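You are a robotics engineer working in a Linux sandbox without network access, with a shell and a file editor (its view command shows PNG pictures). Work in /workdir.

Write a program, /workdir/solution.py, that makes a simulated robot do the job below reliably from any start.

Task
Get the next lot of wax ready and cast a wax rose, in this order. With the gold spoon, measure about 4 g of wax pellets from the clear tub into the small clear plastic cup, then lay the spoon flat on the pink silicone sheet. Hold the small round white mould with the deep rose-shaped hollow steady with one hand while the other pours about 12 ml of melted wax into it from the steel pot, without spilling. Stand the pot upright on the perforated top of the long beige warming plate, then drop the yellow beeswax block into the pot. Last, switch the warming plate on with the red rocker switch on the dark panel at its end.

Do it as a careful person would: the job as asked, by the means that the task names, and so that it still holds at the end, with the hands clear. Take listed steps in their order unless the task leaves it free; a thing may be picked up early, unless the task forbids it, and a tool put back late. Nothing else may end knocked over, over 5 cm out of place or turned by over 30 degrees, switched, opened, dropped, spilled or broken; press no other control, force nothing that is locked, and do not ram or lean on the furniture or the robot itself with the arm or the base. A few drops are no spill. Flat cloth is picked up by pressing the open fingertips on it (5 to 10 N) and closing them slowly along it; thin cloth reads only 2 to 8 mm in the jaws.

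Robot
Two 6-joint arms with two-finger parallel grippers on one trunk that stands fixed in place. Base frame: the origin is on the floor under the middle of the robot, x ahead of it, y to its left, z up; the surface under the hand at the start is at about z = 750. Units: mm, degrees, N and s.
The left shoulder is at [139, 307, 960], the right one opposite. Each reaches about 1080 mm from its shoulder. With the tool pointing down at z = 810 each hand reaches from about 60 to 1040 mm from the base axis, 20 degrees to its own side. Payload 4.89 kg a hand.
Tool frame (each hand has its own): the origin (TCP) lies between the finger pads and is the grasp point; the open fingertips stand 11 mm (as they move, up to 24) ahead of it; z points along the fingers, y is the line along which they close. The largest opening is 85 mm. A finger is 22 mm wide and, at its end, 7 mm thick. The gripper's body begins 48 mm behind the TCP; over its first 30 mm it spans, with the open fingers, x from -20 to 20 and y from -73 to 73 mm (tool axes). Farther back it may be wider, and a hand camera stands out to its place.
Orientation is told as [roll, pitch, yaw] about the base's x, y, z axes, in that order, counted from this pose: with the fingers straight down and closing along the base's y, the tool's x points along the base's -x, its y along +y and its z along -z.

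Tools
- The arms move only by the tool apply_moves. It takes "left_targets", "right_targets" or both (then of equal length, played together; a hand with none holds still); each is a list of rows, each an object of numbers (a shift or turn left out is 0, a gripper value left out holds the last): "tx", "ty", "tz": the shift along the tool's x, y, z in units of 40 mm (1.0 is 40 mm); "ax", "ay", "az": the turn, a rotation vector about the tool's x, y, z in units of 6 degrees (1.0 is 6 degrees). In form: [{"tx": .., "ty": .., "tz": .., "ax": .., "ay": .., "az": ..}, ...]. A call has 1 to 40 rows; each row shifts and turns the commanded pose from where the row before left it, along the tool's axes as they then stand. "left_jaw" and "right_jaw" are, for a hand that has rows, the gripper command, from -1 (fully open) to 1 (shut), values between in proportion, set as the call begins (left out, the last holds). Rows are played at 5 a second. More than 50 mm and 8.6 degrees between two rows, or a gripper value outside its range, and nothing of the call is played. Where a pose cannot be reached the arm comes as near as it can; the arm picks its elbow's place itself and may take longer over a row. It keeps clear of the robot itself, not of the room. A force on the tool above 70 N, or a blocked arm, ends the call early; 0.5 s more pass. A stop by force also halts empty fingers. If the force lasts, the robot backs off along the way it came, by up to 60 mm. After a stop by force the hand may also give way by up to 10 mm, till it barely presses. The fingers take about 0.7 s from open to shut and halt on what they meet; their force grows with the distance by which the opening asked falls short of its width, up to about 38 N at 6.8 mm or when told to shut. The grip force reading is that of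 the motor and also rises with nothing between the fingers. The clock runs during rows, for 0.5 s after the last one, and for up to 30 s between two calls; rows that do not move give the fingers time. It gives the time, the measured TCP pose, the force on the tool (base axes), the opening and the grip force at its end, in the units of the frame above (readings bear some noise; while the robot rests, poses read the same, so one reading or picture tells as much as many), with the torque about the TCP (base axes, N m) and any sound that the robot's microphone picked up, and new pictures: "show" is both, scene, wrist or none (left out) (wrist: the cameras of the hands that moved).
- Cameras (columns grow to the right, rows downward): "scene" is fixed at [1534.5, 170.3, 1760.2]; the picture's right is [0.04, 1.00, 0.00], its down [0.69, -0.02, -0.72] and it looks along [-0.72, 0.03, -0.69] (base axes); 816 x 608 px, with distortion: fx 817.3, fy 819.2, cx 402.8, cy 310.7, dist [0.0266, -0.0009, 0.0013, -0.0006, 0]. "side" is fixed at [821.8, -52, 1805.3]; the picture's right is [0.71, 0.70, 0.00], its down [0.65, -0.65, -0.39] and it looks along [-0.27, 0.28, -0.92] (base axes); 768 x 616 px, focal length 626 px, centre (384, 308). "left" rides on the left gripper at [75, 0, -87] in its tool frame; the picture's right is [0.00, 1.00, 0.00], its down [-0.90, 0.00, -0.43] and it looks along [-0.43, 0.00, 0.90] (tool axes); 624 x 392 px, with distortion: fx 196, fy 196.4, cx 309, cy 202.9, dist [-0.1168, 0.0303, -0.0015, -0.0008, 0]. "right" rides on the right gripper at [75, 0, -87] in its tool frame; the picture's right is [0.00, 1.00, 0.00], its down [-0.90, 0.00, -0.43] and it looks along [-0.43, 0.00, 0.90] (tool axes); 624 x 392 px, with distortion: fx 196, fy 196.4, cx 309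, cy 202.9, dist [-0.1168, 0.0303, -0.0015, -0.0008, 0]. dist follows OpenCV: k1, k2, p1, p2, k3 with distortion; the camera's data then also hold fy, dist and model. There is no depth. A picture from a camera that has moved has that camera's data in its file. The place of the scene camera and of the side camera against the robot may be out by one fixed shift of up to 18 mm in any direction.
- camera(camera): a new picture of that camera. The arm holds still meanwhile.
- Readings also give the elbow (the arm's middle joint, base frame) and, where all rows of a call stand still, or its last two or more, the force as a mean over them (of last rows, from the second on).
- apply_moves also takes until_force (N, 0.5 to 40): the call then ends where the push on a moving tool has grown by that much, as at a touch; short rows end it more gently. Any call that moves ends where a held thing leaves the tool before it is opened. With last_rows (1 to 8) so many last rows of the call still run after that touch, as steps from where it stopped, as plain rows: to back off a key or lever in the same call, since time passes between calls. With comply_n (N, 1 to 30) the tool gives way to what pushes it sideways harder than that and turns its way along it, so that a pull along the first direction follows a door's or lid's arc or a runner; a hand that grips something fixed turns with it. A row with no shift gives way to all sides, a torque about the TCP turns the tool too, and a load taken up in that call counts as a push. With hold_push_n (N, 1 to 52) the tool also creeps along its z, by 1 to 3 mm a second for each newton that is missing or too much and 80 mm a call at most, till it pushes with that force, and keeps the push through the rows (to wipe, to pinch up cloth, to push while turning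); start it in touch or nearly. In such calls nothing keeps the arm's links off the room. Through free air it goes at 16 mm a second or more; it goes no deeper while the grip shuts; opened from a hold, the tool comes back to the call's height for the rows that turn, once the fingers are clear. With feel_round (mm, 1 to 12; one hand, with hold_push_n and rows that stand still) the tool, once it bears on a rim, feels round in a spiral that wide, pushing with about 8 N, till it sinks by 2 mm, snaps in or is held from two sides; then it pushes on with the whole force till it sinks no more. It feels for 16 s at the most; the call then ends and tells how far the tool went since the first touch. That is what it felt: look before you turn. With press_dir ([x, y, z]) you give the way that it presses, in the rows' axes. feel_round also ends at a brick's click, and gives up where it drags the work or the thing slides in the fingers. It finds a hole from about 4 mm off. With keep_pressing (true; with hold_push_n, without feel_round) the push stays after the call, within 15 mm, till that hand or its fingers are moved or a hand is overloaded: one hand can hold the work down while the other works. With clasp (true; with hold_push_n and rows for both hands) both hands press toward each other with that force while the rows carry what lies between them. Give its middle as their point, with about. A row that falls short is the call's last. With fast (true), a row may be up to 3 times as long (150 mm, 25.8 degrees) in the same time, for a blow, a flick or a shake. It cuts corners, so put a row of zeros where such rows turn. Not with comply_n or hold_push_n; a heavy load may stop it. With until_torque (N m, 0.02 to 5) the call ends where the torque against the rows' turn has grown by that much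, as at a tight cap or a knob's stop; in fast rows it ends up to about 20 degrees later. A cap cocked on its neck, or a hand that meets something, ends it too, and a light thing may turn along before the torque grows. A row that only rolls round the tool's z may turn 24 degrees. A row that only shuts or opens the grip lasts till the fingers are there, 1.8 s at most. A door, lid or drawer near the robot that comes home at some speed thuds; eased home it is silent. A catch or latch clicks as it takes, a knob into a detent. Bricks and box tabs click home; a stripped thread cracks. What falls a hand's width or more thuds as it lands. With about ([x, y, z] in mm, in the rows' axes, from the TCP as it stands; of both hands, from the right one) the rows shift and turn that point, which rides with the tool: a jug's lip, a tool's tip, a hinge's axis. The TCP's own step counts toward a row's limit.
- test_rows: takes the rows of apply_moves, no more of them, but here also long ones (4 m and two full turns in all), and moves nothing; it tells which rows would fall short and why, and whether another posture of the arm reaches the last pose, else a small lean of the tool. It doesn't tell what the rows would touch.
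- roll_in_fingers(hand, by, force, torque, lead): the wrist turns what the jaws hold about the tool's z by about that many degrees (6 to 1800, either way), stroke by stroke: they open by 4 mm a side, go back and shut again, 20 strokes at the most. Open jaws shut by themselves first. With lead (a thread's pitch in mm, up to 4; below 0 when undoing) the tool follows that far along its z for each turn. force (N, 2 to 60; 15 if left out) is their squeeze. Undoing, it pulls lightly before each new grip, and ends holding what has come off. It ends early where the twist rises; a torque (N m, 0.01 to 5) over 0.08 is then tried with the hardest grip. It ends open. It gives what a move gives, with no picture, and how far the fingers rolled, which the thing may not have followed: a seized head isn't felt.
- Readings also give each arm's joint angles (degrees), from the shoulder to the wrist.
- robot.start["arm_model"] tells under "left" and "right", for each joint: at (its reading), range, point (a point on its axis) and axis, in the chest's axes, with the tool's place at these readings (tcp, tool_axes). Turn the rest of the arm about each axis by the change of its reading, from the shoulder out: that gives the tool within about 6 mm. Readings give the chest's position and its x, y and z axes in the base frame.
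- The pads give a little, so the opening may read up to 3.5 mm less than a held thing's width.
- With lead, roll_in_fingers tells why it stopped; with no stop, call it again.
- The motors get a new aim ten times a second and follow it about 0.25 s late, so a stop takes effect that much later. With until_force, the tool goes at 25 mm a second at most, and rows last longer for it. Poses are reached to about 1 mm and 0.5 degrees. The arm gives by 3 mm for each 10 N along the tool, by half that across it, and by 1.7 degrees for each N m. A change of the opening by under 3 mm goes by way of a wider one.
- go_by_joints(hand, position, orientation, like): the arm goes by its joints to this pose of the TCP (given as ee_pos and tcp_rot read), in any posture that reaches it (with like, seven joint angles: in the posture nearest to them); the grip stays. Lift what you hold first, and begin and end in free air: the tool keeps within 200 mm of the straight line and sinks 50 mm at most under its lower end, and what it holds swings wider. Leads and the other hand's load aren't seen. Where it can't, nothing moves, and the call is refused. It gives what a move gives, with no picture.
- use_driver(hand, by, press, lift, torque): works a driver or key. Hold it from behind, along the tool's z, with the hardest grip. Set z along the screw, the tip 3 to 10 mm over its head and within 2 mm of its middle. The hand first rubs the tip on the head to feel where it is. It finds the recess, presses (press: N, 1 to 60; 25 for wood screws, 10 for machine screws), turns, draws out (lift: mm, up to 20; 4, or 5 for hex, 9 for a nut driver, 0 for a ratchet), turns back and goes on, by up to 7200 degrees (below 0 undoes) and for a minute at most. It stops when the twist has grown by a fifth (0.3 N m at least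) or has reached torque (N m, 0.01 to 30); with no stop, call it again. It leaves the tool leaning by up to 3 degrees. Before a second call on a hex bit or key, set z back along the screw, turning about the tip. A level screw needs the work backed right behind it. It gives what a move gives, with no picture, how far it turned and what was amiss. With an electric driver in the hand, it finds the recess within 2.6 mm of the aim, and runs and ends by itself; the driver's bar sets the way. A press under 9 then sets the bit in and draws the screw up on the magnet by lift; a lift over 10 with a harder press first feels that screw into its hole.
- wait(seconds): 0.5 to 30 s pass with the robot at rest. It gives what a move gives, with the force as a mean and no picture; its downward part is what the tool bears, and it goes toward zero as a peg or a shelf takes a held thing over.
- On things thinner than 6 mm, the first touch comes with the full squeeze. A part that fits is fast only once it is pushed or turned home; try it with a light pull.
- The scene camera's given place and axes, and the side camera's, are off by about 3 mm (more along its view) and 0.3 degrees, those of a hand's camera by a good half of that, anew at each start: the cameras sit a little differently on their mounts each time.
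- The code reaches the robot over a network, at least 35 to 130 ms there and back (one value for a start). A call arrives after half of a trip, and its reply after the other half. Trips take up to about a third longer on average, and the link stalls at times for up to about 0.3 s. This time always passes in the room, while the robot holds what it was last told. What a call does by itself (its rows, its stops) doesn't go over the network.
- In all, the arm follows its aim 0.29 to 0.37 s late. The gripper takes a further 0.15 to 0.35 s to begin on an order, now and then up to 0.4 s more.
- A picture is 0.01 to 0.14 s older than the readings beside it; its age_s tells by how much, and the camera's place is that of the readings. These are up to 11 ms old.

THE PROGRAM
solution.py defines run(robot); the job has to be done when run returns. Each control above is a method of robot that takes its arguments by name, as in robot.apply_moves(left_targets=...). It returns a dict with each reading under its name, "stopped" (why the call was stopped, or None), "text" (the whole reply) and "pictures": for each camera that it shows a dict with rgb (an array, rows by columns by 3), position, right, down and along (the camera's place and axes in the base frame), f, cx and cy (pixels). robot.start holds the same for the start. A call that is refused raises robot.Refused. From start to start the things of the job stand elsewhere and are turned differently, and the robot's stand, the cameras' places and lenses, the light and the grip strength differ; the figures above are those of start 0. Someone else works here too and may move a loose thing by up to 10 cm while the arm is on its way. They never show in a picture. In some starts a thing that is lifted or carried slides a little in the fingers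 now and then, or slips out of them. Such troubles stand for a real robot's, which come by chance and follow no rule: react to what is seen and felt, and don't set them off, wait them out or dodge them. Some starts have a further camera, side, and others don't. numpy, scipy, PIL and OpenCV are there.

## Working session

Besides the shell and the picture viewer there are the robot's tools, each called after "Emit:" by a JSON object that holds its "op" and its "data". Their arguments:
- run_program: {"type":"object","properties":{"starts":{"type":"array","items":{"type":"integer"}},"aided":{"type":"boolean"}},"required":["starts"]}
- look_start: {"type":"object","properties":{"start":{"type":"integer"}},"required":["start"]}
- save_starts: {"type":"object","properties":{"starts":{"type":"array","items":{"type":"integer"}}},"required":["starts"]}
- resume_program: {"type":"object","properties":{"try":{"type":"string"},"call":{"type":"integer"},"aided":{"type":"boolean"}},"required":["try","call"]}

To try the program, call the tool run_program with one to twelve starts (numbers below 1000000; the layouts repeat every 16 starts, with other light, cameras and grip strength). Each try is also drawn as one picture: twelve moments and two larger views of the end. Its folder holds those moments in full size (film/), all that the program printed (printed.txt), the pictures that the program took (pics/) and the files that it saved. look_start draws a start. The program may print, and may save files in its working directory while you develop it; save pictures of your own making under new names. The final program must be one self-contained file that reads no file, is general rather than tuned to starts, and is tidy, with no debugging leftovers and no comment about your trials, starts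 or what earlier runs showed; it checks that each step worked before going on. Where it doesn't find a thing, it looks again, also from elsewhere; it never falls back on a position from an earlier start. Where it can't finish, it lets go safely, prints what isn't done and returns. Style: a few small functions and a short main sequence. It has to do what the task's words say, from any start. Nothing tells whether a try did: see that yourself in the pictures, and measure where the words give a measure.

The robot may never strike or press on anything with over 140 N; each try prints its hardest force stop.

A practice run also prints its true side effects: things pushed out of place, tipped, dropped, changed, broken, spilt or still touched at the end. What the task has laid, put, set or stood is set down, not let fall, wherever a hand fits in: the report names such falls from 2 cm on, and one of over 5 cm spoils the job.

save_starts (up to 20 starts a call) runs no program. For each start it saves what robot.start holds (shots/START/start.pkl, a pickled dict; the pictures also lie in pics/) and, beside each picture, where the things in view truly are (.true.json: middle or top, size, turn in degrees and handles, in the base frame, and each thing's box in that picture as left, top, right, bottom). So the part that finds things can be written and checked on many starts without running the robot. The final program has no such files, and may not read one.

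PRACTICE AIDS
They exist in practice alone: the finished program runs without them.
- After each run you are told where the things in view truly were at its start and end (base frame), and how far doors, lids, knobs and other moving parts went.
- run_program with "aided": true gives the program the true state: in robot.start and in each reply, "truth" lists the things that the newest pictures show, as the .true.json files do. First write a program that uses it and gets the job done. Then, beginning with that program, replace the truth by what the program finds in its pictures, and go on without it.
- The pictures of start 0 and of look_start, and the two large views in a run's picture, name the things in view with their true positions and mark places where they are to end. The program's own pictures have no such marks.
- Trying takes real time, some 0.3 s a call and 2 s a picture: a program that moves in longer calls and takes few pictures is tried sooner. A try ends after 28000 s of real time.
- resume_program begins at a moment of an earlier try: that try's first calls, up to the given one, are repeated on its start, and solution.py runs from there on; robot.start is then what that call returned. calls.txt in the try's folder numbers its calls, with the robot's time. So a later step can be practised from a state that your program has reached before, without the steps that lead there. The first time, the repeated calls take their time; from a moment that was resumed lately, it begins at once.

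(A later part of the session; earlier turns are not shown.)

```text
truly, at the start (base frame, mm): gold wax spoon middle [386.0, 240.0, 752.0], turned -160.0 degrees; tub of wax pellets middle [502.0, 519.0, 785.0], turned -132.0 degrees; small weighing cup middle [633.0, 211.0, 773.0], turned 123.0 degrees; pink silicone mould sheet middle [850.0, 475.0, 754.0], turned -89.0 degrees; steel melting pot middle [561.0, -44.0, 788.0], turned -97.0 degrees; white rose mould middle [429.0, -312.0, 768.0], turned -104.0 degrees; warming plate top top [777.0, 247.0, 859.0], turned -90.0 degrees; yellow beeswax block middle [363.0, 147.0, 758.0], turned 56.0 degrees; white wax petal middle [741.0, 621.0, 771.0], turned -73.0 degrees; warming plate middle [788.0, 263.0, 804.0], turned -88.0 degrees; white petal veiner middle [741.0, 621.0, 760.0], turned -73.0 degrees; warming plate cord middle [699.0, -240.0, 757.0]; orange modelling tool middle [817.0, 588.0, 760.0], turned -132.0 degrees; fan button middle [804.0, 41.0, 779.0], slid to -0.0 (shut 0.0, open 2.0); hot plate knob middle [785.0, 688.0, 773.0], turned to 0.0 degrees (shut 0.0, open 240.0); blue hand fan middle [825.0, 47.0, 768.0], turned -74.0 degrees
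truly, at the end (base frame, mm): gold wax spoon middle [386.0, 240.0, 752.0], turned -160.0 degrees; tub of wax pellets middle [502.0, 519.0, 785.0], turned -132.0 degrees; small weighing cup middle [633.0, 211.0, 773.0], turned 123.0 degrees; pink silicone mould sheet middle [850.0, 475.0, 754.0], turned -89.0 degrees; steel melting pot middle [427.0, -566.0, 864.0], turned -45.0 degrees; white rose mould middle [429.0, -312.0, 768.0], turned -104.0 degrees; warming plate top top [777.0, 247.0, 859.0], turned -90.0 degrees; yellow beeswax block middle [363.0, 147.0, 758.0], turned 56.0 degrees; warming plate plug middle [773.0, -558.0, 807.0], turned -90.0 degrees; white wax petal middle [741.0, 621.0, 771.0], turned -73.0 degrees; warming plate middle [788.0, 263.0, 804.0], turned -88.0 degrees; white petal veiner middle [741.0, 621.0, 760.0], turned -73.0 degrees; orange modelling tool middle [817.0, 588.0, 760.0], turned -132.0 degrees; dial middle [800.0, -390.0, 798.0], turned to 0.0 degrees (shut 0.0, open 355.0); hot plate knob middle [785.0, 688.0, 773.0], turned to 0.0 degrees (shut 0.0, open 240.0); top drawer unit drawer middle [608.0, -380.0, 554.0], slid to 0.0 (shut 0.0, open 535.0)
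truly, parts that move: fan button slides from 0 (shut) to 2 (open) mm: -0 at the start, -0 to -0 on the way, -0 at the end; hot plate knob turns from 0 (shut) to 240 (open) degrees: 0 at the start, 0 to 0 on the way, 0 at the end; fan rotor turns from 0 (shut) to 360 (open) degrees: 0 at the start, 0 to 0 on the way, 0 at the end; dial turns from 0 (shut) to 355 (open) degrees: 0 at the start, 0 to 0 on the way, 0 at the end; top drawer unit drawer slides from 0 (shut) to 535 (open) mm: 0 at the start, 0 to 0 on the way, 0 at the end
/workdir/runs/009_start36
before ([561.0, -44.0, 788.0], -97.0, 0)
(8.3, [557.4, -76.6, 799.6], [0.0, 30.0, -97.0], 'F', [-0.2, -0.1, 0.8], 'M', [0.03, -0.02, -0.02], 'w', 36.1, 42.5, [10.3, 30.1, 0.0, 118.7, 158.6, 61.5, 109.8]) ([561.0, -43.0, 788.0], -97.0, 0)
lifted (11.1, [557.6, -76.4, 869.6], [0.0, 30.0, -97.1], 'F', [-0.1, 0.3, -2.0], 'M', [-0.12, 0.03, -0.02], 'w', 35.7, 40.7, [10.3, 21.5, 0.0, 116.8, 148.1, 61.5, 109.8]) ([561.0, -45.0, 855.0], -97.0, 9)
(17.4, [518.1, -490.7, 908.3], [0.1, 38.8, -45.4], 'F', [0.2, 0.4, -2.8], 'M', [-0.09, -0.1, 0.01], 'w', 35.7, 39.9, [-30.7, 21.9, 0.0, 98.1, 82.1, 80.8, 11.6]) ([494.0, -467.0, 899.0], -45.0, 0)
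(23.2, [499.8, -538.6, 854.4], [-47.3, 28.8, -72.6], 'F', [0.5, 0.4, -2.3], 'M', [-0.1, -0.1, -0.02], 'w', 35.7, 40.5, [-24.5, 36.4, 0.0, 88.6, 72.8, 104.3, 42.3]) ([472.0, -519.0, 847.0], -45.0, 40)
52 (37.8, [506.4, -534.2, 858.9], [-58.6, 22.8, -77.7]) ([477.0, -515.0, 853.0], -45.0, 52)
187.99024891853333

start 52: the program ran to its end; ended at 45 s after 12 calls; force stops 0; side effects: spilled 18 ml or g; melting pot is still touched; something was spilt; picture: runs/009_start52/film.png
truly, at the start (base frame, mm): gold wax spoon middle [386.0, 240.0, 752.0], turned -160.0 degrees; tub of wax pellets middle [502.0, 519.0, 785.0], turned -132.0 degrees; small weighing cup middle [633.0, 211.0, 773.0], turned 123.0 degrees; pink silicone mould sheet middle [849.0, 475.0, 754.0], turned -89.0 degrees; steel melting pot middle [561.0, -44.0, 788.0], turned -97.0 degrees; white rose mould middle [429.0, -312.0, 768.0], turned -104.0 degrees; warming plate top top [776.0, 248.0, 859.0], turned -90.0 degrees; yellow beeswax block middle [363.0, 147.0, 758.0], turned 56.0 degrees; warming plate middle [788.0, 263.0, 804.0], turned -88.0 degrees
truly, at the end (base frame, mm): gold wax spoon middle [386.0, 240.0, 752.0], turned -160.0 degrees; tub of wax pellets middle [502.0, 519.0, 785.0], turned -132.0 degrees; small weighing cup middle [633.0, 211.0, 773.0], turned 123.0 degrees; pink silicone mould sheet middle [849.0, 475.0, 754.0], turned -89.0 degrees; steel melting pot middle [428.0, -567.0, 863.0], turned -45.0 degrees; white rose mould middle [429.0, -312.0, 768.0], turned -104.0 degrees; warming plate top top [776.0, 248.0, 859.0], turned -90.0 degrees; yellow beeswax block middle [363.0, 147.0, 758.0], turned 56.0 degrees; warming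 plate plug middle [774.0, -558.0, 807.0], turned -90.0 degrees; dial middle [800.0, -390.0, 798.0], turned to 0.0 degrees (shut 0.0, open 355.0); kitchen timer middle [800.0, -390.0, 767.0], turned -90.0 degrees; warming plate cord middle [699.0, -240.0, 757.0]; warming plate middle [788.0, 263.0, 804.0], turned -88.0 degrees
truly, parts that move: fan button slides from 0 (shut) to 2 (open) mm: -0 at the start, -0 to -0 on the way, -0 at the end; fan rotor turns from 0 (shut) to 360 (open) degrees: 0 at the start, 0 to 0 on the way, 0 at the end; dial turns from 0 (shut) to 355 (open) degrees: 0 at the start, 0 to 0 on the way, 0 at the end; wick case lid turns from 0 (shut) to 125 (open) degrees: -0 at the start, -0 to -0 on the way, -0 at the end
/workdir/runs/009_start52
before ([561.0, -44.0, 788.0], -97.0, 0)
(8.3, [557.7, -76.2, 799.4], [0.0, 29.9, -97.2], 'F', [-0.4, -0.3, 0.1], 'M', [-0.02, -0.01, -0.03], 'w', 36.6, 36.2, [10.3, 30.1, 0.0, 118.7, 158.6, 61.6, 110.0]) ([562.0, -44.0, 788.0], -97.0, 0)
lifted (11.0, [558.9, -75.8, 869.0], [0.0, 30.0, -97.2], 'F', [-0.4, -0.2, -1.8], 'M', [-0.15, 0.02, 0.01], 'w', 36.6, 36.2, [10.3, 21.7, 0.0, 116.7, 148.4, 61.6, 110.1]) ([563.0, -44.0, 856.0], -97.0, 4)
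off right [ 3.5 -0.3 -1.4] 0.5
(17.3, [521.6, -491.9, 907.9], [0.2, 33.5, -44.8], 'F', [-1.1, 0.4, -1.4], 'M', [-0.08, -0.11, -0.01], 'w', 36.6, 35.5, [-30.0, 19.4, 0.0, 100.8, 87.6, 81.7, 12.4]) ([499.0, -469.0, 897.0], -45.0, 1)
(23.1, [498.9, -539.8, 854.6], [-45.1, 25.2, -68.2], 'F', [0.5, 0.4, -1.5], 'M', [-0.13, -0.1, 0.02], 'w', 36.6, 35.3, [-23.3, 34.0, 0.0, 91.7, 77.5, 106.9, 41.9]) ([471.0, -522.0, 846.0], -45.0, 40)
54 (39.3, [507.4, -532.7, 859.6], [-58.9, 18.8, -73.5]) ([478.0, -516.0, 853.0], -45.0, 54)
219.4424226284027

start 68: the program ran to its end; ended at 45 s after 12 calls; force stops 0; side effects: spilled 15 ml or g; melting pot is still touched; something was spilt; picture: runs/009_start68/film.png
truly, at the start (base frame, mm): gold wax spoon middle [386.0, 240.0, 752.0], turned -160.0 degrees; tub of wax pellets middle [502.0, 519.0, 785.0], turned -132.0 degrees; small weighing cup middle [633.0, 211.0, 773.0], turned 123.0 degrees; pink silicone mould sheet middle [850.0, 475.0, 754.0], turned -89.0 degrees; steel melting pot middle [561.0, -44.0, 788.0], turned -97.0 degrees; white rose mould middle [429.0, -312.0, 768.0], turned -104.0 degrees; warming plate top top [777.0, 247.0, 859.0], turned -90.0 degrees; yellow beeswax block middle [363.0, 147.0, 758.0], turned 56.0 degrees
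truly, at the end (base frame, mm): gold wax spoon middle [386.0, 240.0, 752.0], turned -160.0 degrees; tub of wax pellets middle [502.0, 519.0, 785.0], turned -132.0 degrees; small weighing cup middle [633.0, 211.0, 773.0], turned 123.0 degrees; pink silicone mould sheet middle [850.0, 475.0, 754.0], turned -89.0 degrees; steel melting pot middle [427.0, -566.0, 864.0], turned -44.0 degrees; white rose mould middle [429.0, -312.0, 768.0], turned -104.0 degrees; warming plate top top [777.0, 247.0, 859.0], turned -90.0 degrees; yellow beeswax block middle [363.0, 147.0, 758.0], turned 56.0 degrees; warming plate plug middle [773.0, -558.0, 807.0], turned -90.0 degrees; dial middle [800.0, -390.0, 798.0], turned to 0.0 degrees (shut 0.0, open 355.0); top drawer unit drawer middle [608.0, -380.0, 554.0], slid to 0.0 (shut 0.0, open 535.0); kitchen timer middle [800.0, -390.0, 767.0], turned -90.0 degrees; warming plate cord middle [699.0, -240.0, 757.0]
truly, parts that move: fan button slides from 0 (shut) to 2 (open) mm: -0 at the start, -0 to -0 on the way, -0 at the end; fan rotor turns from 0 (shut) to 360 (open) degrees: 0 at the start, 0 to 0 on the way, 0 at the end; dial turns from 0 (shut) to 355 (open) degrees: 0 at the start, 0 to 0 on the way, 0 at the end; top drawer unit drawer slides from 0 (shut) to 535 (open) mm: 0 at the start, 0 to 0 on the way, 0 at the end; wick case lid turns from 0 (shut) to 125 (open) degrees: -0 at the start, -0 to -0 on the way, -0 at the end
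/workdir/runs/009_start68
off right [ 0.  -1.5  2.8] 0.1
before ([561.0, -44.0, 788.0], -97.0, 0)
off right [-1.9 -0.1 -1.4] 0.1
(7.8, [555.4, -75.5, 797.8], [-0.1, 30.0, -97.2], 'F', [0.3, 0.2, 0.0], 'M', [0.04, 0.07, -0.04], 'w', 36.6, 25.5, [10.4, 30.2, 0.0, 118.9, 158.9, 61.5, 110.0]) ([560.0, -43.0, 788.0], -98.0, 0)
lifted (10.3, [555.4, -74.3, 866.7], [0.0, 30.0, -97.1], 'F', [0.6, 0.1, -1.5], 'M', [-0.14, 0.05, 0.01], 'w', 35.7, 25.8, [10.5, 21.8, 0.0, 117.2, 148.9, 61.6, 110.1]) ([560.0, -43.0, 854.0], -97.0, 7)
(16.6, [517.7, -491.5, 906.6], [0.4, 37.0, -43.9], 'F', [1.0, -0.1, -2.8], 'M', [-0.09, -0.13, 0.0], 'w', 35.7, 26.0, [-30.3, 21.1, 0.0, 99.2, 84.1, 81.5, 10.9]) ([494.0, -468.0, 898.0], -44.0, 1)
(22.4, [499.6, -541.0, 854.1], [-47.0, 27.9, -70.4], 'F', [-0.3, -0.4, -1.5], 'M', [-0.08, -0.15, 0.0], 'w', 35.7, 25.9, [-24.0, 35.9, 0.0, 89.3, 74.1, 105.8, 41.8]) ([472.0, -521.0, 848.0], -44.0, 40)
56 (39.5, [508.6, -532.2, 858.6], [-61.7, 20.2, -76.4]) ([480.0, -514.0, 854.0], -44.0, 55)
off right [ 1.8  0.6 -1.6] 0.5
214.1461317539215

start 84: the program ran to its end; ended at 48 s after 13 calls; force stops 0; side effects: spilled 25 ml or g; melting pot is still touched; something was spilt; picture: runs/009_start84/film.png
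truly, at the start (base frame, mm): gold wax spoon middle [386.0, 240.0, 752.0], turned -160.0 degrees; tub of wax pellets middle [502.0, 519.0, 785.0], turned -132.0 degrees; small weighing cup middle [633.0, 211.0, 773.0], turned 123.0 degrees; pink silicone mould sheet middle [850.0, 475.0, 754.0], turned -89.0 degrees; steel melting pot middle [561.0, -44.0, 788.0], turned -97.0 degrees; white rose mould middle [429.0, -312.0, 768.0], turned -104.0 degrees; warming plate top top [777.0, 247.0, 859.0], turned -90.0 degrees; yellow beeswax block middle [363.0, 147.0, 758.0], turned 56.0 degrees; red warming plate switch middle [837.0, 412.0, 781.0], turned to -10.0 degrees (shut -10.0, open 10.0)
truly, at the end (base frame, mm): gold wax spoon middle [386.0, 240.0, 752.0], turned -160.0 degrees; tub of wax pellets middle [502.0, 519.0, 785.0], turned -132.0 degrees; small weighing cup middle [633.0, 211.0, 773.0], turned 123.0 degrees; pink silicone mould sheet middle [850.0, 475.0, 754.0], turned -89.0 degrees; steel melting pot middle [427.0, -564.0, 864.0], turned -45.0 degrees; white rose mould middle [429.0, -312.0, 768.0], turned -104.0 degrees; warming plate top top [777.0, 247.0, 859.0], turned -90.0 degrees; yellow beeswax block middle [363.0, 147.0, 758.0], turned 56.0 degrees; red warming plate switch middle [837.0, 412.0, 781.0], turned to -10.0 degrees (shut -10.0, open 10.0); warming plate plug middle [773.0, -558.0, 807.0], turned -90.0 degrees; dial middle [800.0, -390.0, 798.0], turned to 0.0 degrees (shut 0.0, open 355.0); kitchen timer middle [800.0, -390.0, 767.0], turned -90.0 degrees; warming plate cord middle [699.0, -240.0, 757.0]
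truly, parts that move: red warming plate switch turns from -10 (shut) to 10 (open) degrees: -10 at the start, -10 to -10 on the way, -10 at the end; fan button slides from 0 (shut) to 2 (open) mm: -0 at the start, -0 to -0 on the way, -0 at the end; fan rotor turns from 0 (shut) to 360 (open) degrees: 0 at the start, 0 to 0 on the way, 0 at the end; dial turns from 0 (shut) to 355 (open) degrees: 0 at the start, 0 to 0 on the way, 0 at the end; wick case lid turns from 0 (shut) to 125 (open) degrees: -0 at the start, -0 to -0 on the way, -0 at the end
/workdir/runs/009_start84
before ([561.0, -44.0, 788.0], -97.0, 0)
off right [-0.8  1.8  0.7] 0.2
(7.9, [556.6, -73.8, 799.6], [0.0, 30.2, -96.9], 'F', [0.8, -0.4, -0.4], 'M', [-0.01, 0.0, -0.03], 'w', 36.3, 28.6, [10.5, 30.2, 0.0, 118.7, 158.7, 61.3, 109.9]) ([561.0, -41.0, 788.0], -97.0, 0)
lifted (10.6, [558.0, -74.7, 869.0], [0.0, 30.2, -96.9], 'F', [0.1, -0.2, -2.2], 'M', [-0.13, 0.06, 0.02], 'w', 35.6, 29.1, [10.3, 21.7, 0.0, 116.8, 148.3, 61.3, 109.8]) ([562.0, -43.0, 855.0], -97.0, 9)
(17.2, [516.8, -490.9, 909.6], [0.4, 39.0, -44.8], 'F', [0.0, 0.7, -1.8], 'M', [-0.09, -0.13, -0.01], 'w', 35.6, 28.6, [-30.8, 21.8, 0.0, 98.1, 81.8, 80.8, 11.0]) ([493.0, -467.0, 900.0], -45.0, 1)
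(23.1, [499.3, -540.0, 853.9], [-47.0, 29.1, -72.3], 'F', [0.5, -0.4, -1.6], 'M', [-0.11, -0.14, 0.03], 'w', 35.6, 29.2, [-24.7, 36.3, 0.0, 88.7, 73.0, 104.4, 41.8]) ([471.0, -520.0, 847.0], -45.0, 39)
58 (42.4, [509.8, -528.0, 861.4], [-63.9, 19.6, -79.5]) ([480.0, -510.0, 856.0], -45.0, 57)
off right [-0.8  2.2  0.6] 0.2
241.0398030281067

start 100: the program ran to its end; ended at 51 s after 13 calls; force stops 0; side effects: spilled 41 ml or g; melting pot is still touched; something was spilt; picture: runs/009_start100/film.png
truly, at the start (base frame, mm): gold wax spoon middle [386.0, 240.0, 752.0], turned -160.0 degrees; tub of wax pellets middle [502.0, 519.0, 785.0], turned -132.0 degrees; small weighing cup middle [633.0, 211.0, 773.0], turned 123.0 degrees; pink silicone mould sheet middle [849.0, 475.0, 754.0], turned -89.0 degrees; steel melting pot middle [561.0, -44.0, 788.0], turned -97.0 degrees; white rose mould middle [429.0, -312.0, 768.0], turned -104.0 degrees; warming plate top top [776.0, 248.0, 859.0], turned -90.0 degrees; yellow beeswax block middle [363.0, 147.0, 758.0], turned 56.0 degrees; red warming plate switch middle [837.0, 412.0, 781.0], turned to -10.0 degrees (shut -10.0, open 10.0); warming plate minus key middle [727.0, 407.0, 781.0], slid to -0.0 (shut 0.0, open 2.0); warming plate plus key middle [752.0, 408.0, 781.0], slid to -0.0 (shut 0.0, open 2.0); white wax petal middle [741.0, 621.0, 771.0], turned -73.0 degrees; white petal veiner middle [741.0, 621.0, 760.0], turned -73.0 degrees; warming plate middle [788.0, 263.0, 804.0], turned -88.0 degrees; orange modelling tool middle [817.0, 589.0, 760.0], turned -132.0 degrees; hot plate knob middle [785.0, 688.0, 773.0], turned to 0.0 degrees (shut 0.0, open 240.0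)
truly, at the end (base frame, mm): gold wax spoon middle [386.0, 240.0, 752.0], turned -160.0 degrees; tub of wax pellets middle [502.0, 519.0, 785.0], turned -132.0 degrees; small weighing cup middle [633.0, 211.0, 773.0], turned 123.0 degrees; pink silicone mould sheet middle [849.0, 475.0, 754.0], turned -89.0 degrees; steel melting pot middle [428.0, -568.0, 862.0], turned -45.0 degrees; white rose mould middle [429.0, -312.0, 768.0], turned -104.0 degrees; warming plate top top [776.0, 248.0, 859.0], turned -90.0 degrees; yellow beeswax block middle [363.0, 147.0, 758.0], turned 56.0 degrees; red warming plate switch middle [837.0, 412.0, 781.0], turned to -10.0 degrees (shut -10.0, open 10.0); warming plate plug middle [774.0, -558.0, 807.0], turned -90.0 degrees; warming plate minus key middle [727.0, 407.0, 781.0], slid to -0.0 (shut 0.0, open 2.0); warming plate plus key middle [752.0, 408.0, 781.0], slid to -0.0 (shut 0.0, open 2.0); white wax petal middle [741.0, 621.0, 771.0], turned -73.0 degrees; dial middle [800.0, -390.0, 798.0], turned to 0.0 degrees (shut 0.0, open 355.0); white petal veiner middle [741.0, 621.0, 760.0], turned -73.0 degrees; kitchen timer middle [800.0, -390.0, 767.0], turned -90.0 degrees
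truly, parts that move: red warming plate switch turns from -10 (shut) to 10 (open) degrees: -10 at the start, -10 to -10 on the way, -10 at the end; warming plate minus key slides from 0 (shut) to 2 (open) mm: -0 at the start, -0 to -0 on the way, -0 at the end; warming plate plus key slides from 0 (shut) to 2 (open) mm: -0 at the start, -0 to -0 on the way, -0 at the end; hot plate knob turns from 0 (shut) to 240 (open) degrees: 0 at the start, 0 to 0 on the way, 0 at the end; fan button slides from 0 (shut) to 2 (open) mm: -0 at the start, -0 to -0 on the way, -0 at the end; fan rotor turns from 0 (shut) to 360 (open) degrees: 0 at the start, 0 to 0 on the way, 0 at the end; dial turns from 0 (shut) to 355 (open) degrees: 0 at the start, 0 to 0 on the way, 0 at the end
/workdir/runs/009_start100
off right [-0.9 -0.8  2.1] 0.1
before ([561.0, -44.0, 788.0], -97.0, 0)
(8.2, [558.1, -75.4, 799.1], [0.1, 29.9, -97.0], 'F', [-0.3, -0.4, 0.8], 'M', [-0.02, -0.01, 0.0], 'w', 36.8, 43.9, [10.4, 30.2, 0.0, 118.6, 158.7, 61.7, 109.9]) ([562.0, -44.0, 788.0], -97.0, 0)
lifted (10.9, [558.8, -74.4, 869.0], [0.0, 30.1, -97.0], 'F', [0.2, -0.6, -2.0], 'M', [-0.14, 0.03, 0.03], 'w', 36.8, 44.2, [10.4, 21.8, 0.0, 116.6, 148.3, 61.5, 110.0]) ([563.0, -43.0, 858.0], -97.0, 0)
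(17.6, [518.9, -491.0, 909.7], [0.3, 29.8, -45.0], 'F', [0.5, 0.1, -2.8], 'M', [-0.09, -0.08, 0.03], 'w', 36.4, 43.9, [-29.9, 16.9, 0.0, 103.6, 91.6, 82.2, 13.2]) ([496.0, -469.0, 897.0], -45.0, 4)
(23.4, [498.8, -538.5, 854.3], [-43.8, 22.5, -65.3], 'F', [0.2, -0.7, -2.2], 'M', [-0.12, -0.12, -0.03], 'w', 36.4, 44.0, [-22.3, 32.4, 0.0, 93.9, 80.9, 108.5, 41.6]) ([471.0, -522.0, 845.0], -43.0, 40)
off right [-0.5 -1.  -2.3] 0.1
61 (44.9, [511.4, -528.5, 858.6], [-64.3, 13.9, -71.8]) ([481.0, -514.0, 853.0], -42.0, 61)
272.3814363479614

start 116: the program ran to its end; ended at 53 s after 13 calls; force stops 0; side effects: spilled 50 ml or g; melting pot is still touched; something was spilt; picture: runs/009_start116/film.png
truly, at the start (base frame, mm): gold wax spoon middle [386.0, 240.0, 752.0], turned -160.0 degrees; tub of wax pellets middle [502.0, 519.0, 785.0], turned -132.0 degrees; small weighing cup middle [633.0, 211.0, 773.0], turned 123.0 degrees; pink silicone mould sheet middle [849.0, 475.0, 754.0], turned -89.0 degrees; steel melting pot middle [561.0, -44.0, 788.0], turned -97.0 degrees; white rose mould middle [429.0, -312.0, 768.0], turned -104.0 degrees; warming plate top top [776.0, 248.0, 859.0], turned -90.0 degrees; yellow beeswax block middle [363.0, 147.0, 758.0], turned 56.0 degrees; red warming plate switch middle [837.0, 412.0, 781.0], turned to -10.0 degrees (shut -10.0, open 10.0); warming plate cord middle [699.0, -240.0, 757.0]; fan button middle [804.0, 41.0, 779.0], slid to -0.0 (shut 0.0, open 2.0)
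truly, at the end (base frame, mm): gold wax spoon middle [386.0, 240.0, 752.0], turned -160.0 degrees; tub of wax pellets middle [502.0, 519.0, 785.0], turned -132.0 degrees; small weighing cup middle [633.0, 211.0, 773.0], turned 123.0 degrees; pink silicone mould sheet middle [849.0, 475.0, 754.0], turned -89.0 degrees; steel melting pot middle [426.0, -565.0, 863.0], turned -45.0 degrees; white rose mould middle [429.0, -312.0, 768.0], turned -104.0 degrees; warming plate top top [776.0, 248.0, 859.0], turned -90.0 degrees; yellow beeswax block middle [363.0, 147.0, 758.0], turned 56.0 degrees; red warming plate switch middle [837.0, 412.0, 781.0], turned to -10.0 degrees (shut -10.0, open 10.0); warming plate plug middle [774.0, -558.0, 807.0], turned -90.0 degrees; dial middle [800.0, -390.0, 798.0], turned to 0.0 degrees (shut 0.0, open 355.0); top drawer unit drawer middle [608.0, -380.0, 554.0], slid to 0.0 (shut 0.0, open 535.0); kitchen timer middle [800.0, -390.0, 767.0], turned -90.0 degrees; warming plate cord middle [699.0, -240.0, 757.0]
truly, parts that move: red warming plate switch turns from -10 (shut) to 10 (open) degrees: -10 at the start, -10 to -10 on the way, -10 at the end; fan button slides from 0 (shut) to 2 (open) mm: -0 at the start, -0 to -0 on the way, -0 at the end; fan rotor turns from 0 (shut) to 360 (open) degrees: 0 at the start, 0 to 0 on the way, 0 at the end; dial turns from 0 (shut) to 355 (open) degrees: 0 at the start, 0 to 0 on the way, 0 at the end; top drawer unit drawer slides from 0 (shut) to 535 (open) mm: 0 at the start, 0 to 0 on the way, 0 at the end
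/workdir/runs/009_start116
off right [-0.2 -0.7  1.9] 0.3
before ([561.0, -44.0, 788.0], -97.0, 0)
(8.1, [557.5, -74.6, 797.9], [0.3, 29.9, -96.8], 'F', [-0.1, -0.9, -0.3], 'M', [0.0, 0.0, 0.01], 'w', 36.4, 26.7, [10.5, 30.4, 0.0, 118.6, 159.0, 61.7, 109.9]) ([561.0, -43.0, 788.0], -97.0, 0)
lifted (10.6, [558.3, -75.2, 867.1], [0.2, 29.9, -96.8], 'F', [-0.6, 0.3, -2.1], 'M', [-0.12, 0.02, 0.01], 'w', 36.4, 26.9, [10.4, 21.9, 0.0, 116.7, 148.5, 61.7, 109.8]) ([562.0, -44.0, 856.0], -97.0, 3)
(16.9, [517.6, -490.1, 908.6], [0.2, 33.1, -44.9], 'F', [0.1, 0.1, -1.7], 'M', [-0.14, -0.06, 0.04], 'w', 35.9, 26.3, [-30.1, 18.6, 0.0, 101.7, 88.2, 81.8, 12.5]) ([495.0, -467.0, 898.0], -45.0, 3)
off right [ 2.2 -1.3 -1. ] 0.1
(22.5, [501.1, -541.2, 852.3], [-44.8, 24.6, -67.5], 'F', [-0.8, -0.3, -1.2], 'M', [-0.06, -0.12, 0.02], 'w', 35.6, 26.4, [-23.2, 34.1, 0.0, 91.8, 78.4, 107.3, 41.8]) ([473.0, -523.0, 844.0], -42.0, 40)
off right [-1.4 -2.6 -2.5] 0.2
66 (47.1, [513.1, -526.9, 857.8], [-69.3, 13.0, -75.7]) ([484.0, -508.0, 854.0], -43.0, 66)
288.0021810531616

start 132: the program ran to its end; ended at 79 s after 28 calls; force stops 0; side effects: spilled 4 ml or g; gold spoon is still touched; gold spoon doesn't lie flat; something was spilt; picture: runs/009_start132/film.png
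truly, at the start (base frame, mm): gold wax spoon middle [386.0, 240.0, 752.0], turned -160.0 degrees; tub of wax pellets middle [502.0, 519.0, 785.0], turned -132.0 degrees; small weighing cup middle [633.0, 211.0, 773.0], turned 123.0 degrees; pink silicone mould sheet middle [850.0, 475.0, 754.0], turned -89.0 degrees; steel melting pot middle [561.0, -44.0, 788.0], turned -97.0 degrees; white rose mould middle [429.0, -312.0, 768.0], turned -104.0 degrees; warming plate top top [777.0, 247.0, 859.0], turned -90.0 degrees; yellow beeswax block middle [363.0, 147.0, 758.0], turned 56.0 degrees; red warming plate switch middle [837.0, 412.0, 781.0], turned to -10.0 degrees (shut -10.0, open 10.0); warming plate minus key middle [727.0, 407.0, 781.0], slid to -0.0 (shut 0.0, open 2.0); warming plate plus key middle [752.0, 408.0, 781.0], slid to -0.0 (shut 0.0, open 2.0); fan button middle [804.0, 41.0, 779.0], slid to -0.0 (shut 0.0, open 2.0); white wax petal middle [741.0, 621.0, 771.0], turned -73.0 degrees; blue hand fan middle [825.0, 47.0, 768.0], turned -74.0 degrees; white petal veiner middle [741.0, 621.0, 760.0], turned -73.0 degrees; warming plate cord middle [699.0, -240.0, 757.0]
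truly, at the end (base frame, mm): gold wax spoon middle [514.0, 327.0, 791.0], turned -90.0 degrees; tub of wax pellets middle [504.0, 520.0, 785.0], turned -136.0 degrees; small weighing cup middle [633.0, 211.0, 773.0], turned 123.0 degrees; pink silicone mould sheet middle [850.0, 475.0, 754.0], turned -89.0 degrees; steel melting pot middle [561.0, -44.0, 788.0], turned -97.0 degrees; white rose mould middle [429.0, -312.0, 768.0], turned -104.0 degrees; warming plate top top [777.0, 247.0, 859.0], turned -90.0 degrees; yellow beeswax block middle [363.0, 147.0, 758.0], turned 56.0 degrees; red warming plate switch middle [837.0, 412.0, 781.0], turned to -10.0 degrees (shut -10.0, open 10.0); warming plate minus key middle [727.0, 407.0, 781.0], slid to -0.0 (shut 0.0, open 2.0); warming plate plus key middle [752.0, 408.0, 781.0], slid to -0.0 (shut 0.0, open 2.0); warming plate middle [788.0, 263.0, 804.0], turned -88.0 degrees; fan button middle [804.0, 41.0, 779.0], slid to -0.0 (shut 0.0, open 2.0); blue hand fan middle [825.0, 47.0, 768.0], turned -74.0 degrees; white wax petal middle [741.0, 621.0, 771.0], turned -73.0 degrees; white petal veiner middle [741.0, 621.0, 760.0], turned -73.0 degrees
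truly, parts that move: red warming plate switch turns from -10 (shut) to 10 (open) degrees: -10 at the start, -10 to -10 on the way, -10 at the end; warming plate minus key slides from 0 (shut) to 2 (open) mm: -0 at the start, -0 to -0 on the way, -0 at the end; warming plate plus key slides from 0 (shut) to 2 (open) mm: -0 at the start, -0 to -0 on the way, -0 at the end; fan button slides from 0 (shut) to 2 (open) mm: -0 at the start, -0 to -0 on the way, -0 at the end; hot plate knob turns from 0 (shut) to 240 (open) degrees: 0 at the start, 0 to 0 on the way, 0 at the end; fan rotor turns from 0 (shut) to 360 (open) degrees: 0 at the start, 0 to 0 on the way, 0 at the end
/workdir/runs/009_start132
off right [-1.4  2.3 -1.7] 0.3
(9.3, [345.7, 226.4, 872.8], [0.1, 0.0, -160.1], 'F', [1.4, 0.7, 0.5], 'M', [-0.03, 0.0, 0.02], 'w', 22.5, 0.0, [11.2, -9.7, 0.0, 142.1, 132.4, 89.9, -149.0])
off left [-0.9  3.   3. ] 0.2
STOP stopped in row 8 (left hand): the force on the tool changed by as much as was asked; the commanded pose now lies on the row's line, as far along as the tool got
off left [0.5 0.  6. ] 0.2
(13.2, [346.1, 225.3, 774.0], [0.1, -0.1, -160.1], 'F', [-0.2, -0.4, 1.1], 'M', [0.03, 0.0, -0.02], 'w', 22.5, 0.1, [11.4, 9.6, 0.0, 148.2, 157.8, 89.9, -148.7])
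(15.5, [346.0, 225.4, 774.1], [0.1, -0.1, -160.1], 'F', [1.1, 0.2, 0.1], 'M', [0.03, 0.03, 0.01], 'w', 4.4, 27.6, [11.4, 9.6, 0.0, 148.2, 157.8, 89.9, -148.7])
off left [-0.6 -2.7 -1.9] 0.0
(17.1, [345.4, 222.7, 892.2], [0.1, -0.1, -160.1], 'F', [-0.5, 0.2, 0.6], 'M', [-0.02, -0.01, 0.0], 'w', 4.4, 28.0, [11.8, -12.1, 0.0, 140.1, 127.9, 89.9, -148.3]) {'name': 'gold wax spoon', 'centre': [386.0, 238.0, 870.0], 'size': [150.0, 21.0, 10.0], 'yaw': -160.0, 'tilt': 3, 'foot_top_z': [862.0, 879.0]}
(28.8, [501.7, 438.3, 858.6], [0.2, 0.0, -90.0], 'F', [-0.5, -0.6, -0.8], 'M', [0.0, 0.0, 0.0], 'w', 4.4, 27.4, [-20.1, 6.5, 0.0, 129.5, 136.2, 89.9, -110.1])
off left [-2.6  0.5 -0.4] 0.2
(48.0, [503.3, 438.5, 857.9], [0.3, -0.2, -90.2], 'F', [-0.6, -0.1, 0.4], 'M', [-0.03, 0.02, 0.0], 'w', 4.4, 26.3, [-20.1, 6.8, 0.0, 129.3, 136.3, 89.7, -110.3])
off left [ 1.3 -0.9  2.1] 0.3
off left [-1.   1.9  0.7] 0.2
off left [ 0.9  1.2 -1.8] 0.2
(67.0, [503.8, 439.2, 857.7], [0.1, -0.2, -90.2], 'F', [1.2, -0.2, -0.2], 'M', [0.03, -0.01, 0.02], 'w', 4.4, 27.5, [-20.2, 6.9, 0.0, 129.2, 136.1, 89.8, -110.4])
off left [-0.6  0.8 -2.3] 0.1
off left [-0.6 -1.   1.7] 0.3
345.6359350681305

start 148: the program ran to its end; ended at 98 s after 35 calls; force stops 0; side effects: spilled 4 ml or g; gold spoon is still touched; gold spoon doesn't lie flat; something was spilt; picture: runs/009_start148/film.png
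truly, at the start (base frame, mm): gold wax spoon middle [386.0, 240.0, 752.0], turned -160.0 degrees; tub of wax pellets middle [502.0, 519.0, 785.0], turned -132.0 degrees; small weighing cup middle [633.0, 211.0, 773.0], turned 123.0 degrees; pink silicone mould sheet middle [849.0, 475.0, 754.0], turned -89.0 degrees; steel melting pot middle [561.0, -44.0, 788.0], turned -97.0 degrees; white rose mould middle [429.0, -312.0, 768.0], turned -104.0 degrees; warming plate top top [776.0, 248.0, 859.0], turned -90.0 degrees; yellow beeswax block middle [363.0, 147.0, 758.0], turned 56.0 degrees; red warming plate switch middle [837.0, 412.0, 781.0], turned to -10.0 degrees (shut -10.0, open 10.0); white wax petal middle [741.0, 621.0, 771.0], turned -73.0 degrees; white petal veiner middle [741.0, 621.0, 760.0], turned -73.0 degrees; orange modelling tool middle [817.0, 589.0, 760.0], turned -132.0 degrees; hot plate knob middle [785.0, 688.0, 773.0], turned to 0.0 degrees (shut 0.0, open 240.0); warming plate middle [788.0, 263.0, 804.0], turned -88.0 degrees
truly, at the end (base frame, mm): gold wax spoon middle [515.0, 330.0, 789.0], turned -90.0 degrees; tub of wax pellets middle [502.0, 519.0, 785.0], turned -133.0 degrees; small weighing cup middle [633.0, 211.0, 773.0], turned 123.0 degrees; pink silicone mould sheet middle [849.0, 475.0, 754.0], turned -89.0 degrees; steel melting pot middle [561.0, -44.0, 788.0], turned -97.0 degrees; white rose mould middle [429.0, -312.0, 768.0], turned -104.0 degrees; warming plate top top [776.0, 248.0, 859.0], turned -90.0 degrees; yellow beeswax block middle [363.0, 147.0, 758.0], turned 56.0 degrees; red warming plate switch middle [837.0, 412.0, 781.0], turned to -10.0 degrees (shut -10.0, open 10.0); warming plate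 middle [788.0, 263.0, 804.0], turned -88.0 degrees; fan button middle [804.0, 41.0, 779.0], slid to -0.0 (shut 0.0, open 2.0); blue hand fan middle [825.0, 47.0, 768.0], turned -74.0 degrees; white wax petal middle [741.0, 621.0, 771.0], turned -73.0 degrees; white petal veiner middle [741.0, 621.0, 760.0], turned -73.0 degrees; fan rotor middle [873.0, 61.0, 768.0], turned to 0.0 degrees (shut 0.0, open 360.0); orange modelling tool middle [817.0, 589.0, 760.0], turned -132.0 degrees
truly, parts that move: red warming plate switch turns from -10 (shut) to 10 (open) degrees: -10 at the start, -10 to -10 on the way, -10 at the end; hot plate knob turns from 0 (shut) to 240 (open) degrees: 0 at the start, 0 to 0 on the way, 0 at the end; warming plate minus key slides from 0 (shut) to 2 (open) mm: -0 at the start, -0 to -0 on the way, -0 at the end; warming plate plus key slides from 0 (shut) to 2 (open) mm: -0 at the start, -0 to -0 on the way, -0 at the end; fan button slides from 0 (shut) to 2 (open) mm: -0 at the start, -0 to -0 on the way, -0 at the end; fan rotor turns from 0 (shut) to 360 (open) degrees: 0 at the start, 0 to 0 on the way, 0 at the end
/workdir/runs/009_start148
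off right [-1.5 -2.3  0.1] 0.1
(8.7, [345.2, 224.5, 873.5], [-0.2, 0.2, -159.9], 'F', [0.2, 0.8, 0.1], 'M', [0.0, -0.05, 0.0], 'w', 22.0, 0.1, [11.8, -9.6, 0.0, 141.9, 132.3, 90.3, -148.1])
STOP stopped in row 7 (left hand): the force on the tool changed by as much as was asked; the commanded pose now lies on the row's line, as far along as the tool got
off left [0.3 0.5 6.3] 0.2
(12.3, [345.9, 225.8, 774.3], [0.2, -0.1, -159.9], 'F', [-1.0, -0.1, -0.3], 'M', [0.01, -0.03, -0.02], 'w', 22.0, 0.0, [11.2, 9.5, 0.0, 148.3, 157.8, 89.8, -148.7])
(14.8, [345.0, 225.7, 774.2], [0.2, -0.1, -159.9], 'F', [-0.4, 0.1, 1.4], 'M', [0.05, 0.02, -0.03], 'w', 4.6, 37.8, [11.3, 9.4, 0.0, 148.4, 157.8, 89.8, -148.6])
off left [-1.  -0.6  1.7] 0.0
(16.1, [344.0, 225.1, 895.9], [0.2, -0.1, -159.9], 'F', [0.4, 0.1, -0.9], 'M', [-0.02, -0.03, -0.02], 'w', 4.6, 37.6, [11.4, -13.0, 0.0, 140.1, 127.1, 89.8, -148.5]) {'name': 'gold wax spoon', 'centre': [385.0, 240.0, 874.0], 'size': [150.0, 21.0, 10.0], 'yaw': -160.0, 'tilt': 3, 'foot_top_z': [865.0, 882.0]}
(28.1, [501.9, 437.7, 858.8], [0.2, 0.0, -90.1], 'F', [0.2, 0.4, -0.1], 'M', [-0.04, -0.03, 0.02], 'w', 4.6, 37.3, [-20.0, 6.5, 0.0, 129.5, 136.2, 89.9, -110.0])
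off left [-1.2 -2.  -0.6] 0.1
off left [0.8 2.2 0.4] 0.2
(47.1, [501.6, 438.4, 858.0], [0.2, 0.0, -90.0], 'F', [-0.7, 0.6, -0.4], 'M', [0.02, 0.01, 0.06], 'w', 4.6, 37.5, [-20.0, 6.6, 0.0, 129.5, 136.3, 90.0, -110.0])
off left [ 1.7 -0.5  1.7] 0.3
(66.2, [500.5, 438.7, 858.8], [0.3, 0.0, -89.8], 'F', [0.6, -0.2, -0.4], 'M', [0.01, 0.01, -0.01], 'w', 4.6, 37.1, [-20.2, 6.3, 0.0, 129.7, 136.3, 89.9, -109.9])
off left [ 0.1 -0.9 -2.4] 0.3
off left [ 0.5 -1.1  2. ] 0.3
(85.4, [502.0, 437.6, 857.6], [0.2, -0.2, -90.1], 'F', [-0.3, 1.2, 0.2], 'M', [-0.01, 0.01, 0.0], 'w', 4.6, 37.4, [-20.1, 6.7, 0.0, 129.5, 136.3, 89.7, -110.2])
429.34821939468384

start 164: the program ran to its end; ended at 116 s after 42 calls; force stops 0; side effects: spilled 5 ml or g; gold spoon is still touched; gold spoon doesn't lie flat; something was spilt; picture: runs/009_start164/film.png
truly, at the start (base frame, mm): gold wax spoon middle [386.0, 240.0, 752.0], turned -160.0 degrees; tub of wax pellets middle [502.0, 519.0, 785.0], turned -132.0 degrees; small weighing cup middle [633.0, 211.0, 773.0], turned 123.0 degrees; pink silicone mould sheet middle [849.0, 475.0, 754.0], turned -89.0 degrees; steel melting pot middle [561.0, -44.0, 788.0], turned -97.0 degrees; white rose mould middle [429.0, -312.0, 768.0], turned -104.0 degrees; warming plate top top [776.0, 248.0, 859.0], turned -90.0 degrees; yellow beeswax block middle [363.0, 147.0, 758.0], turned 56.0 degrees; red warming plate switch middle [837.0, 412.0, 781.0], turned to -10.0 degrees (shut -10.0, open 10.0); warming plate middle [788.0, 263.0, 804.0], turned -88.0 degrees; white wax petal middle [741.0, 621.0, 771.0], turned -73.0 degrees; white petal veiner middle [741.0, 621.0, 760.0], turned -73.0 degrees; warming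 plate cord middle [699.0, -240.0, 757.0]; orange modelling tool middle [817.0, 589.0, 760.0], turned -132.0 degrees; hot plate knob middle [785.0, 688.0, 773.0], turned to 0.0 degrees (shut 0.0, open 240.0); fan button middle [804.0, 41.0, 779.0], slid to -0.0 (shut 0.0, open 2.0)
truly, at the end (base frame, mm): gold wax spoon middle [515.0, 327.0, 792.0], turned -90.0 degrees; tub of wax pellets middle [502.0, 523.0, 785.0], turned -133.0 degrees; small weighing cup middle [633.0, 211.0, 773.0], turned 123.0 degrees; pink silicone mould sheet middle [849.0, 475.0, 754.0], turned -89.0 degrees; steel melting pot middle [561.0, -44.0, 788.0], turned -97.0 degrees; white rose mould middle [429.0, -312.0, 768.0], turned -104.0 degrees; warming plate top top [776.0, 248.0, 859.0], turned -90.0 degrees; yellow beeswax block middle [363.0, 147.0, 758.0], turned 56.0 degrees; red warming plate switch middle [837.0, 412.0, 781.0], turned to -10.0 degrees (shut -10.0, open 10.0); warming plate middle [788.0, 263.0, 804.0], turned -88.0 degrees; fan button middle [804.0, 41.0, 779.0], slid to -0.0 (shut 0.0, open 2.0); blue hand fan middle [825.0, 47.0, 768.0], turned -74.0 degrees; white wax petal middle [741.0, 621.0, 771.0], turned -73.0 degrees; white petal veiner middle [741.0, 621.0, 760.0], turned -73.0 degrees; fan rotor middle [873.0, 61.0, 768.0], turned to 0.0 degrees (shut 0.0, open 360.0); orange modelling tool middle [817.0, 589.0, 760.0], turned -132.0 degrees
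truly, parts that move: red warming plate switch turns from -10 (shut) to 10 (open) degrees: -10 at the start, -10 to -10 on the way, -10 at the end; hot plate knob turns from 0 (shut) to 240 (open) degrees: 0 at the start, 0 to 0 on the way, 0 at the end; fan button slides from 0 (shut) to 2 (open) mm: -0 at the start, -0 to -0 on the way, -0 at the end; warming plate minus key slides from 0 (shut) to 2 (open) mm: -0 at the start, -0 to -0 on the way, -0 at the end; warming plate plus key slides from 0 (shut) to 2 (open) mm: -0 at the start, -0 to -0 on the way, -0 at the end; fan rotor turns from 0 (shut) to 360 (open) degrees: 0 at the start, 0 to 0 on the way, 0 at the end
/workdir/runs/009_start164
off left [1.  1.6 1.1] 0.2
(8.2, [346.6, 226.9, 874.1], [0.0, 0.0, -159.8], 'F', [-0.5, 0.4, 0.4], 'M', [-0.01, 0.03, -0.02], 'w', 22.4, 0.1, [11.1, -9.8, 0.0, 141.9, 132.1, 90.0, -148.7])
off left [-2.   0.5  0.4] 0.1
STOP stopped in row 7 (left hand): the force on the tool changed by as much as was asked; the commanded pose now lies on the row's line, as far along as the tool got
off left [ 0.3 -0.1  5.9] 0.2
(12.0, [345.9, 225.2, 773.9], [0.0, 0.0, -159.8], 'F', [-0.8, -0.7, -0.3], 'M', [0.02, -0.02, -0.01], 'w', 22.4, 0.0, [11.5, 9.6, 0.0, 148.2, 157.8, 90.0, -148.4])
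(14.5, [345.5, 226.3, 774.3], [0.0, 0.0, -159.9], 'F', [-0.6, 0.2, -0.8], 'M', [0.01, 0.04, -0.03], 'w', 4.4, 28.3, [11.3, 9.5, 0.0, 148.3, 157.8, 90.0, -148.5])
(16.2, [345.9, 226.5, 894.9], [0.0, 0.0, -160.3], 'F', [0.3, -0.2, 0.3], 'M', [-0.02, -0.01, -0.02], 'w', 4.4, 28.4, [11.3, -12.7, 0.0, 140.0, 127.3, 90.0, -149.0]) {'name': 'gold wax spoon', 'centre': [387.0, 241.0, 873.0], 'size': [150.0, 21.0, 10.0], 'yaw': -160.0, 'tilt': 3, 'foot_top_z': [865.0, 882.0]}
(27.9, [501.1, 438.5, 859.1], [0.1, 0.3, -90.0], 'F', [-0.4, 0.0, -0.5], 'M', [-0.01, 0.01, 0.02], 'w', 4.4, 28.3, [-20.0, 6.4, 0.0, 129.5, 136.1, 90.2, -110.0])
(46.6, [500.6, 440.2, 858.5], [0.4, -0.3, -90.1], 'F', [0.2, -0.4, -0.2], 'M', [0.0, -0.01, -0.01], 'w', 4.4, 28.2, [-20.6, 6.3, 0.0, 129.8, 136.3, 89.6, -110.6])
off left [0.8 0.3 2.2] 0.1
(65.2, [501.9, 439.2, 859.1], [0.2, 0.1, -90.0], 'F', [-1.0, 0.1, 0.3], 'M', [0.0, -0.03, -0.01], 'w', 4.4, 28.5, [-20.1, 6.5, 0.0, 129.4, 136.1, 90.0, -110.1])
off left [ 1.  -0.9 -1.8] 0.2
(84.1, [501.5, 441.4, 857.8], [0.2, 0.0, -90.0], 'F', [-0.1, -0.6, 0.8], 'M', [-0.06, 0.03, 0.01], 'w', 4.4, 28.7, [-20.5, 6.6, 0.0, 129.5, 136.3, 89.9, -110.4])
off left [ 1.8  1.5 -0.8] 0.2
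(103.5, [501.6, 442.0, 857.9], [0.0, 0.0, -90.0], 'F', [-0.2, 0.4, 0.0], 'M', [0.0, -0.04, -0.01], 'w', 4.4, 27.8, [-20.4, 6.7, 0.0, 129.4, 136.1, 90.0, -110.4])
off left [ 0.1 -1.7 -1.2] 0.2
492.8759980201721

start 180: the program ran to its end; ended at 134 s after 49 calls; force stops 0; side effects: spilled 7 ml or g; gold spoon is still touched; gold spoon doesn't lie flat; something was spilt; picture: runs/009_start180/film.png
truly, at the start (base frame, mm): gold wax spoon middle [386.0, 240.0, 752.0], turned -160.0 degrees; tub of wax pellets middle [502.0, 519.0, 785.0], turned -132.0 degrees; small weighing cup middle [633.0, 211.0, 773.0], turned 123.0 degrees; pink silicone mould sheet middle [849.0, 475.0, 754.0], turned -89.0 degrees; steel melting pot middle [561.0, -44.0, 788.0], turned -97.0 degrees; white rose mould middle [429.0, -312.0, 768.0], turned -104.0 degrees; warming plate top top [776.0, 248.0, 859.0], turned -90.0 degrees; yellow beeswax block middle [363.0, 147.0, 758.0], turned 56.0 degrees; red warming plate switch middle [837.0, 412.0, 781.0], turned to -10.0 degrees (shut -10.0, open 10.0)
truly, at the end (base frame, mm): gold wax spoon middle [516.0, 328.0, 794.0], turned -90.0 degrees; tub of wax pellets middle [502.0, 522.0, 785.0], turned -132.0 degrees; small weighing cup middle [633.0, 211.0, 773.0], turned 123.0 degrees; pink silicone mould sheet middle [849.0, 475.0, 754.0], turned -89.0 degrees; steel melting pot middle [561.0, -44.0, 788.0], turned -97.0 degrees; white rose mould middle [429.0, -312.0, 768.0], turned -104.0 degrees; warming plate top top [776.0, 248.0, 859.0], turned -90.0 degrees; yellow beeswax block middle [363.0, 147.0, 758.0], turned 56.0 degrees; red warming plate switch middle [837.0, 412.0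, 781.0], turned to -10.0 degrees (shut -10.0, open 10.0); warming plate middle [788.0, 263.0, 804.0], turned -88.0 degrees; fan button middle [804.0, 41.0, 779.0], slid to -0.0 (shut 0.0, open 2.0); blue hand fan middle [825.0, 47.0, 768.0], turned -74.0 degrees; white wax petal middle [741.0, 621.0, 771.0], turned -73.0 degrees; white petal veiner middle [741.0, 621.0, 760.0], turned -73.0 degrees; fan rotor middle [873.0, 61.0, 768.0], turned to 0.0 degrees (shut 0.0, open 360.0); orange modelling tool middle [817.0, 589.0, 760.0], turned -132.0 degrees
truly, parts that move: red warming plate switch turns from -10 (shut) to 10 (open) degrees: -10 at the start, -10 to -10 on the way, -10 at the end; warming plate minus key slides from 0 (shut) to 2 (open) mm: -0 at the start, -0 to -0 on the way, -0 at the end; warming plate plus key slides from 0 (shut) to 2 (open) mm: -0 at the start, -0 to -0 on the way, -0 at the end; hot plate knob turns from 0 (shut) to 240 (open) degrees: 0 at the start, 0 to 0 on the way, 0 at the end; fan button slides from 0 (shut) to 2 (open) mm: -0 at the start, -0 to -0 on the way, -0 at the end; fan rotor turns from 0 (shut) to 360 (open) degrees: 0 at the start, 0 to 0 on the way, 0 at the end
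/workdir/runs/009_start180
(8.7, [345.7, 226.4, 872.7], [-0.1, 0.1, -160.2], 'F', [0.7, 0.6, 0.6], 'M', [0.0, 0.02, -0.03], 'w', 22.4, 0.0, [11.4, -9.6, 0.0, 142.1, 132.5, 90.1, -148.9])
STOP stopped in row 7 (left hand): the force on the tool changed by as much as was asked; the commanded pose now lies on the row's line, as far along as the tool got
off left [-0.1 -0.1  5.9] 0.2
(12.4, [345.5, 225.2, 773.9], [-0.1, 0.1, -160.2], 'F', [-1.0, -1.0, -0.2], 'M', [0.0, -0.04, -0.02], 'w', 22.4, 0.0, [11.5, 9.6, 0.0, 148.3, 157.9, 90.1, -148.7])
(14.7, [345.5, 225.2, 774.1], [-0.1, 0.1, -160.2], 'F', [-0.1, -0.3, 1.0], 'M', [-0.01, -0.01, 0.03], 'w', 4.3, 36.4, [11.6, 9.6, 0.0, 148.3, 157.9, 90.1, -148.6])
off left [1.2 2.  0.4] 0.1
(16.2, [346.7, 227.2, 894.5], [-0.1, 0.0, -160.2], 'F', [-1.0, 0.3, -0.7], 'M', [0.0, 0.0, 0.01], 'w', 4.3, 36.6, [11.2, -12.6, 0.0, 140.0, 127.4, 90.1, -149.0]) {'name': 'gold wax spoon', 'centre': [387.0, 242.0, 873.0], 'size': [150.0, 21.0, 10.0], 'yaw': -160.0, 'tilt': 3, 'foot_top_z': [864.0, 881.0]}
off left [-1.4  1.8  0. ] 0.6
(27.9, [501.7, 438.1, 857.8], [0.0, 0.1, -90.2], 'F', [0.3, -0.2, -1.6], 'M', [0.0, 0.04, -0.01], 'w', 4.3, 36.0, [-19.9, 6.7, 0.0, 129.4, 136.1, 90.1, -110.1])
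off left [ 1.1 -0.1 -2.8] 0.3
(46.4, [502.2, 438.1, 858.1], [0.2, 0.1, -90.1], 'F', [0.1, 0.3, -0.7], 'M', [0.01, 0.0, 0.03], 'w', 4.3, 35.8, [-20.0, 6.6, 0.0, 129.5, 136.2, 90.0, -110.1])
off left [-1.7 -1.7 -0.7] 0.1
off left [-1.2 -1.3 -2. ] 0.2
(65.0, [502.5, 440.6, 859.1], [0.2, 0.1, -90.1], 'F', [0.7, -0.5, -0.2], 'M', [-0.02, 0.01, -0.01], 'w', 4.3, 35.9, [-20.3, 6.5, 0.0, 129.4, 136.2, 90.0, -110.4])
off left [ 1.5 -1.6  0.5] 0.2
(83.8, [502.2, 441.2, 858.7], [-0.1, 0.1, -90.2], 'F', [-0.7, -0.1, -0.1], 'M', [0.0, 0.0, 0.01], 'w', 4.3, 36.3, [-20.3, 6.7, 0.0, 129.2, 135.8, 90.1, -110.5])
(103.0, [502.3, 441.1, 859.0], [-0.3, 0.0, -90.5], 'F', [0.3, 0.4, -0.4], 'M', [-0.01, -0.02, 0.0], 'w', 4.3, 35.4, [-20.3, 6.7, 0.0, 129.0, 135.4, 90.1, -110.8])
(122.1, [501.9, 441.0, 858.7], [0.0, -0.1, -90.4], 'F', [-0.6, -0.5, 0.3], 'M', [0.0, 0.01, 0.01], 'w', 4.3, 36.4, [-20.4, 6.6, 0.0, 129.2, 135.8, 89.9, -110.8])
off left [-3.1 -1.2 -1.4] 0.3
558.5377388000488
```

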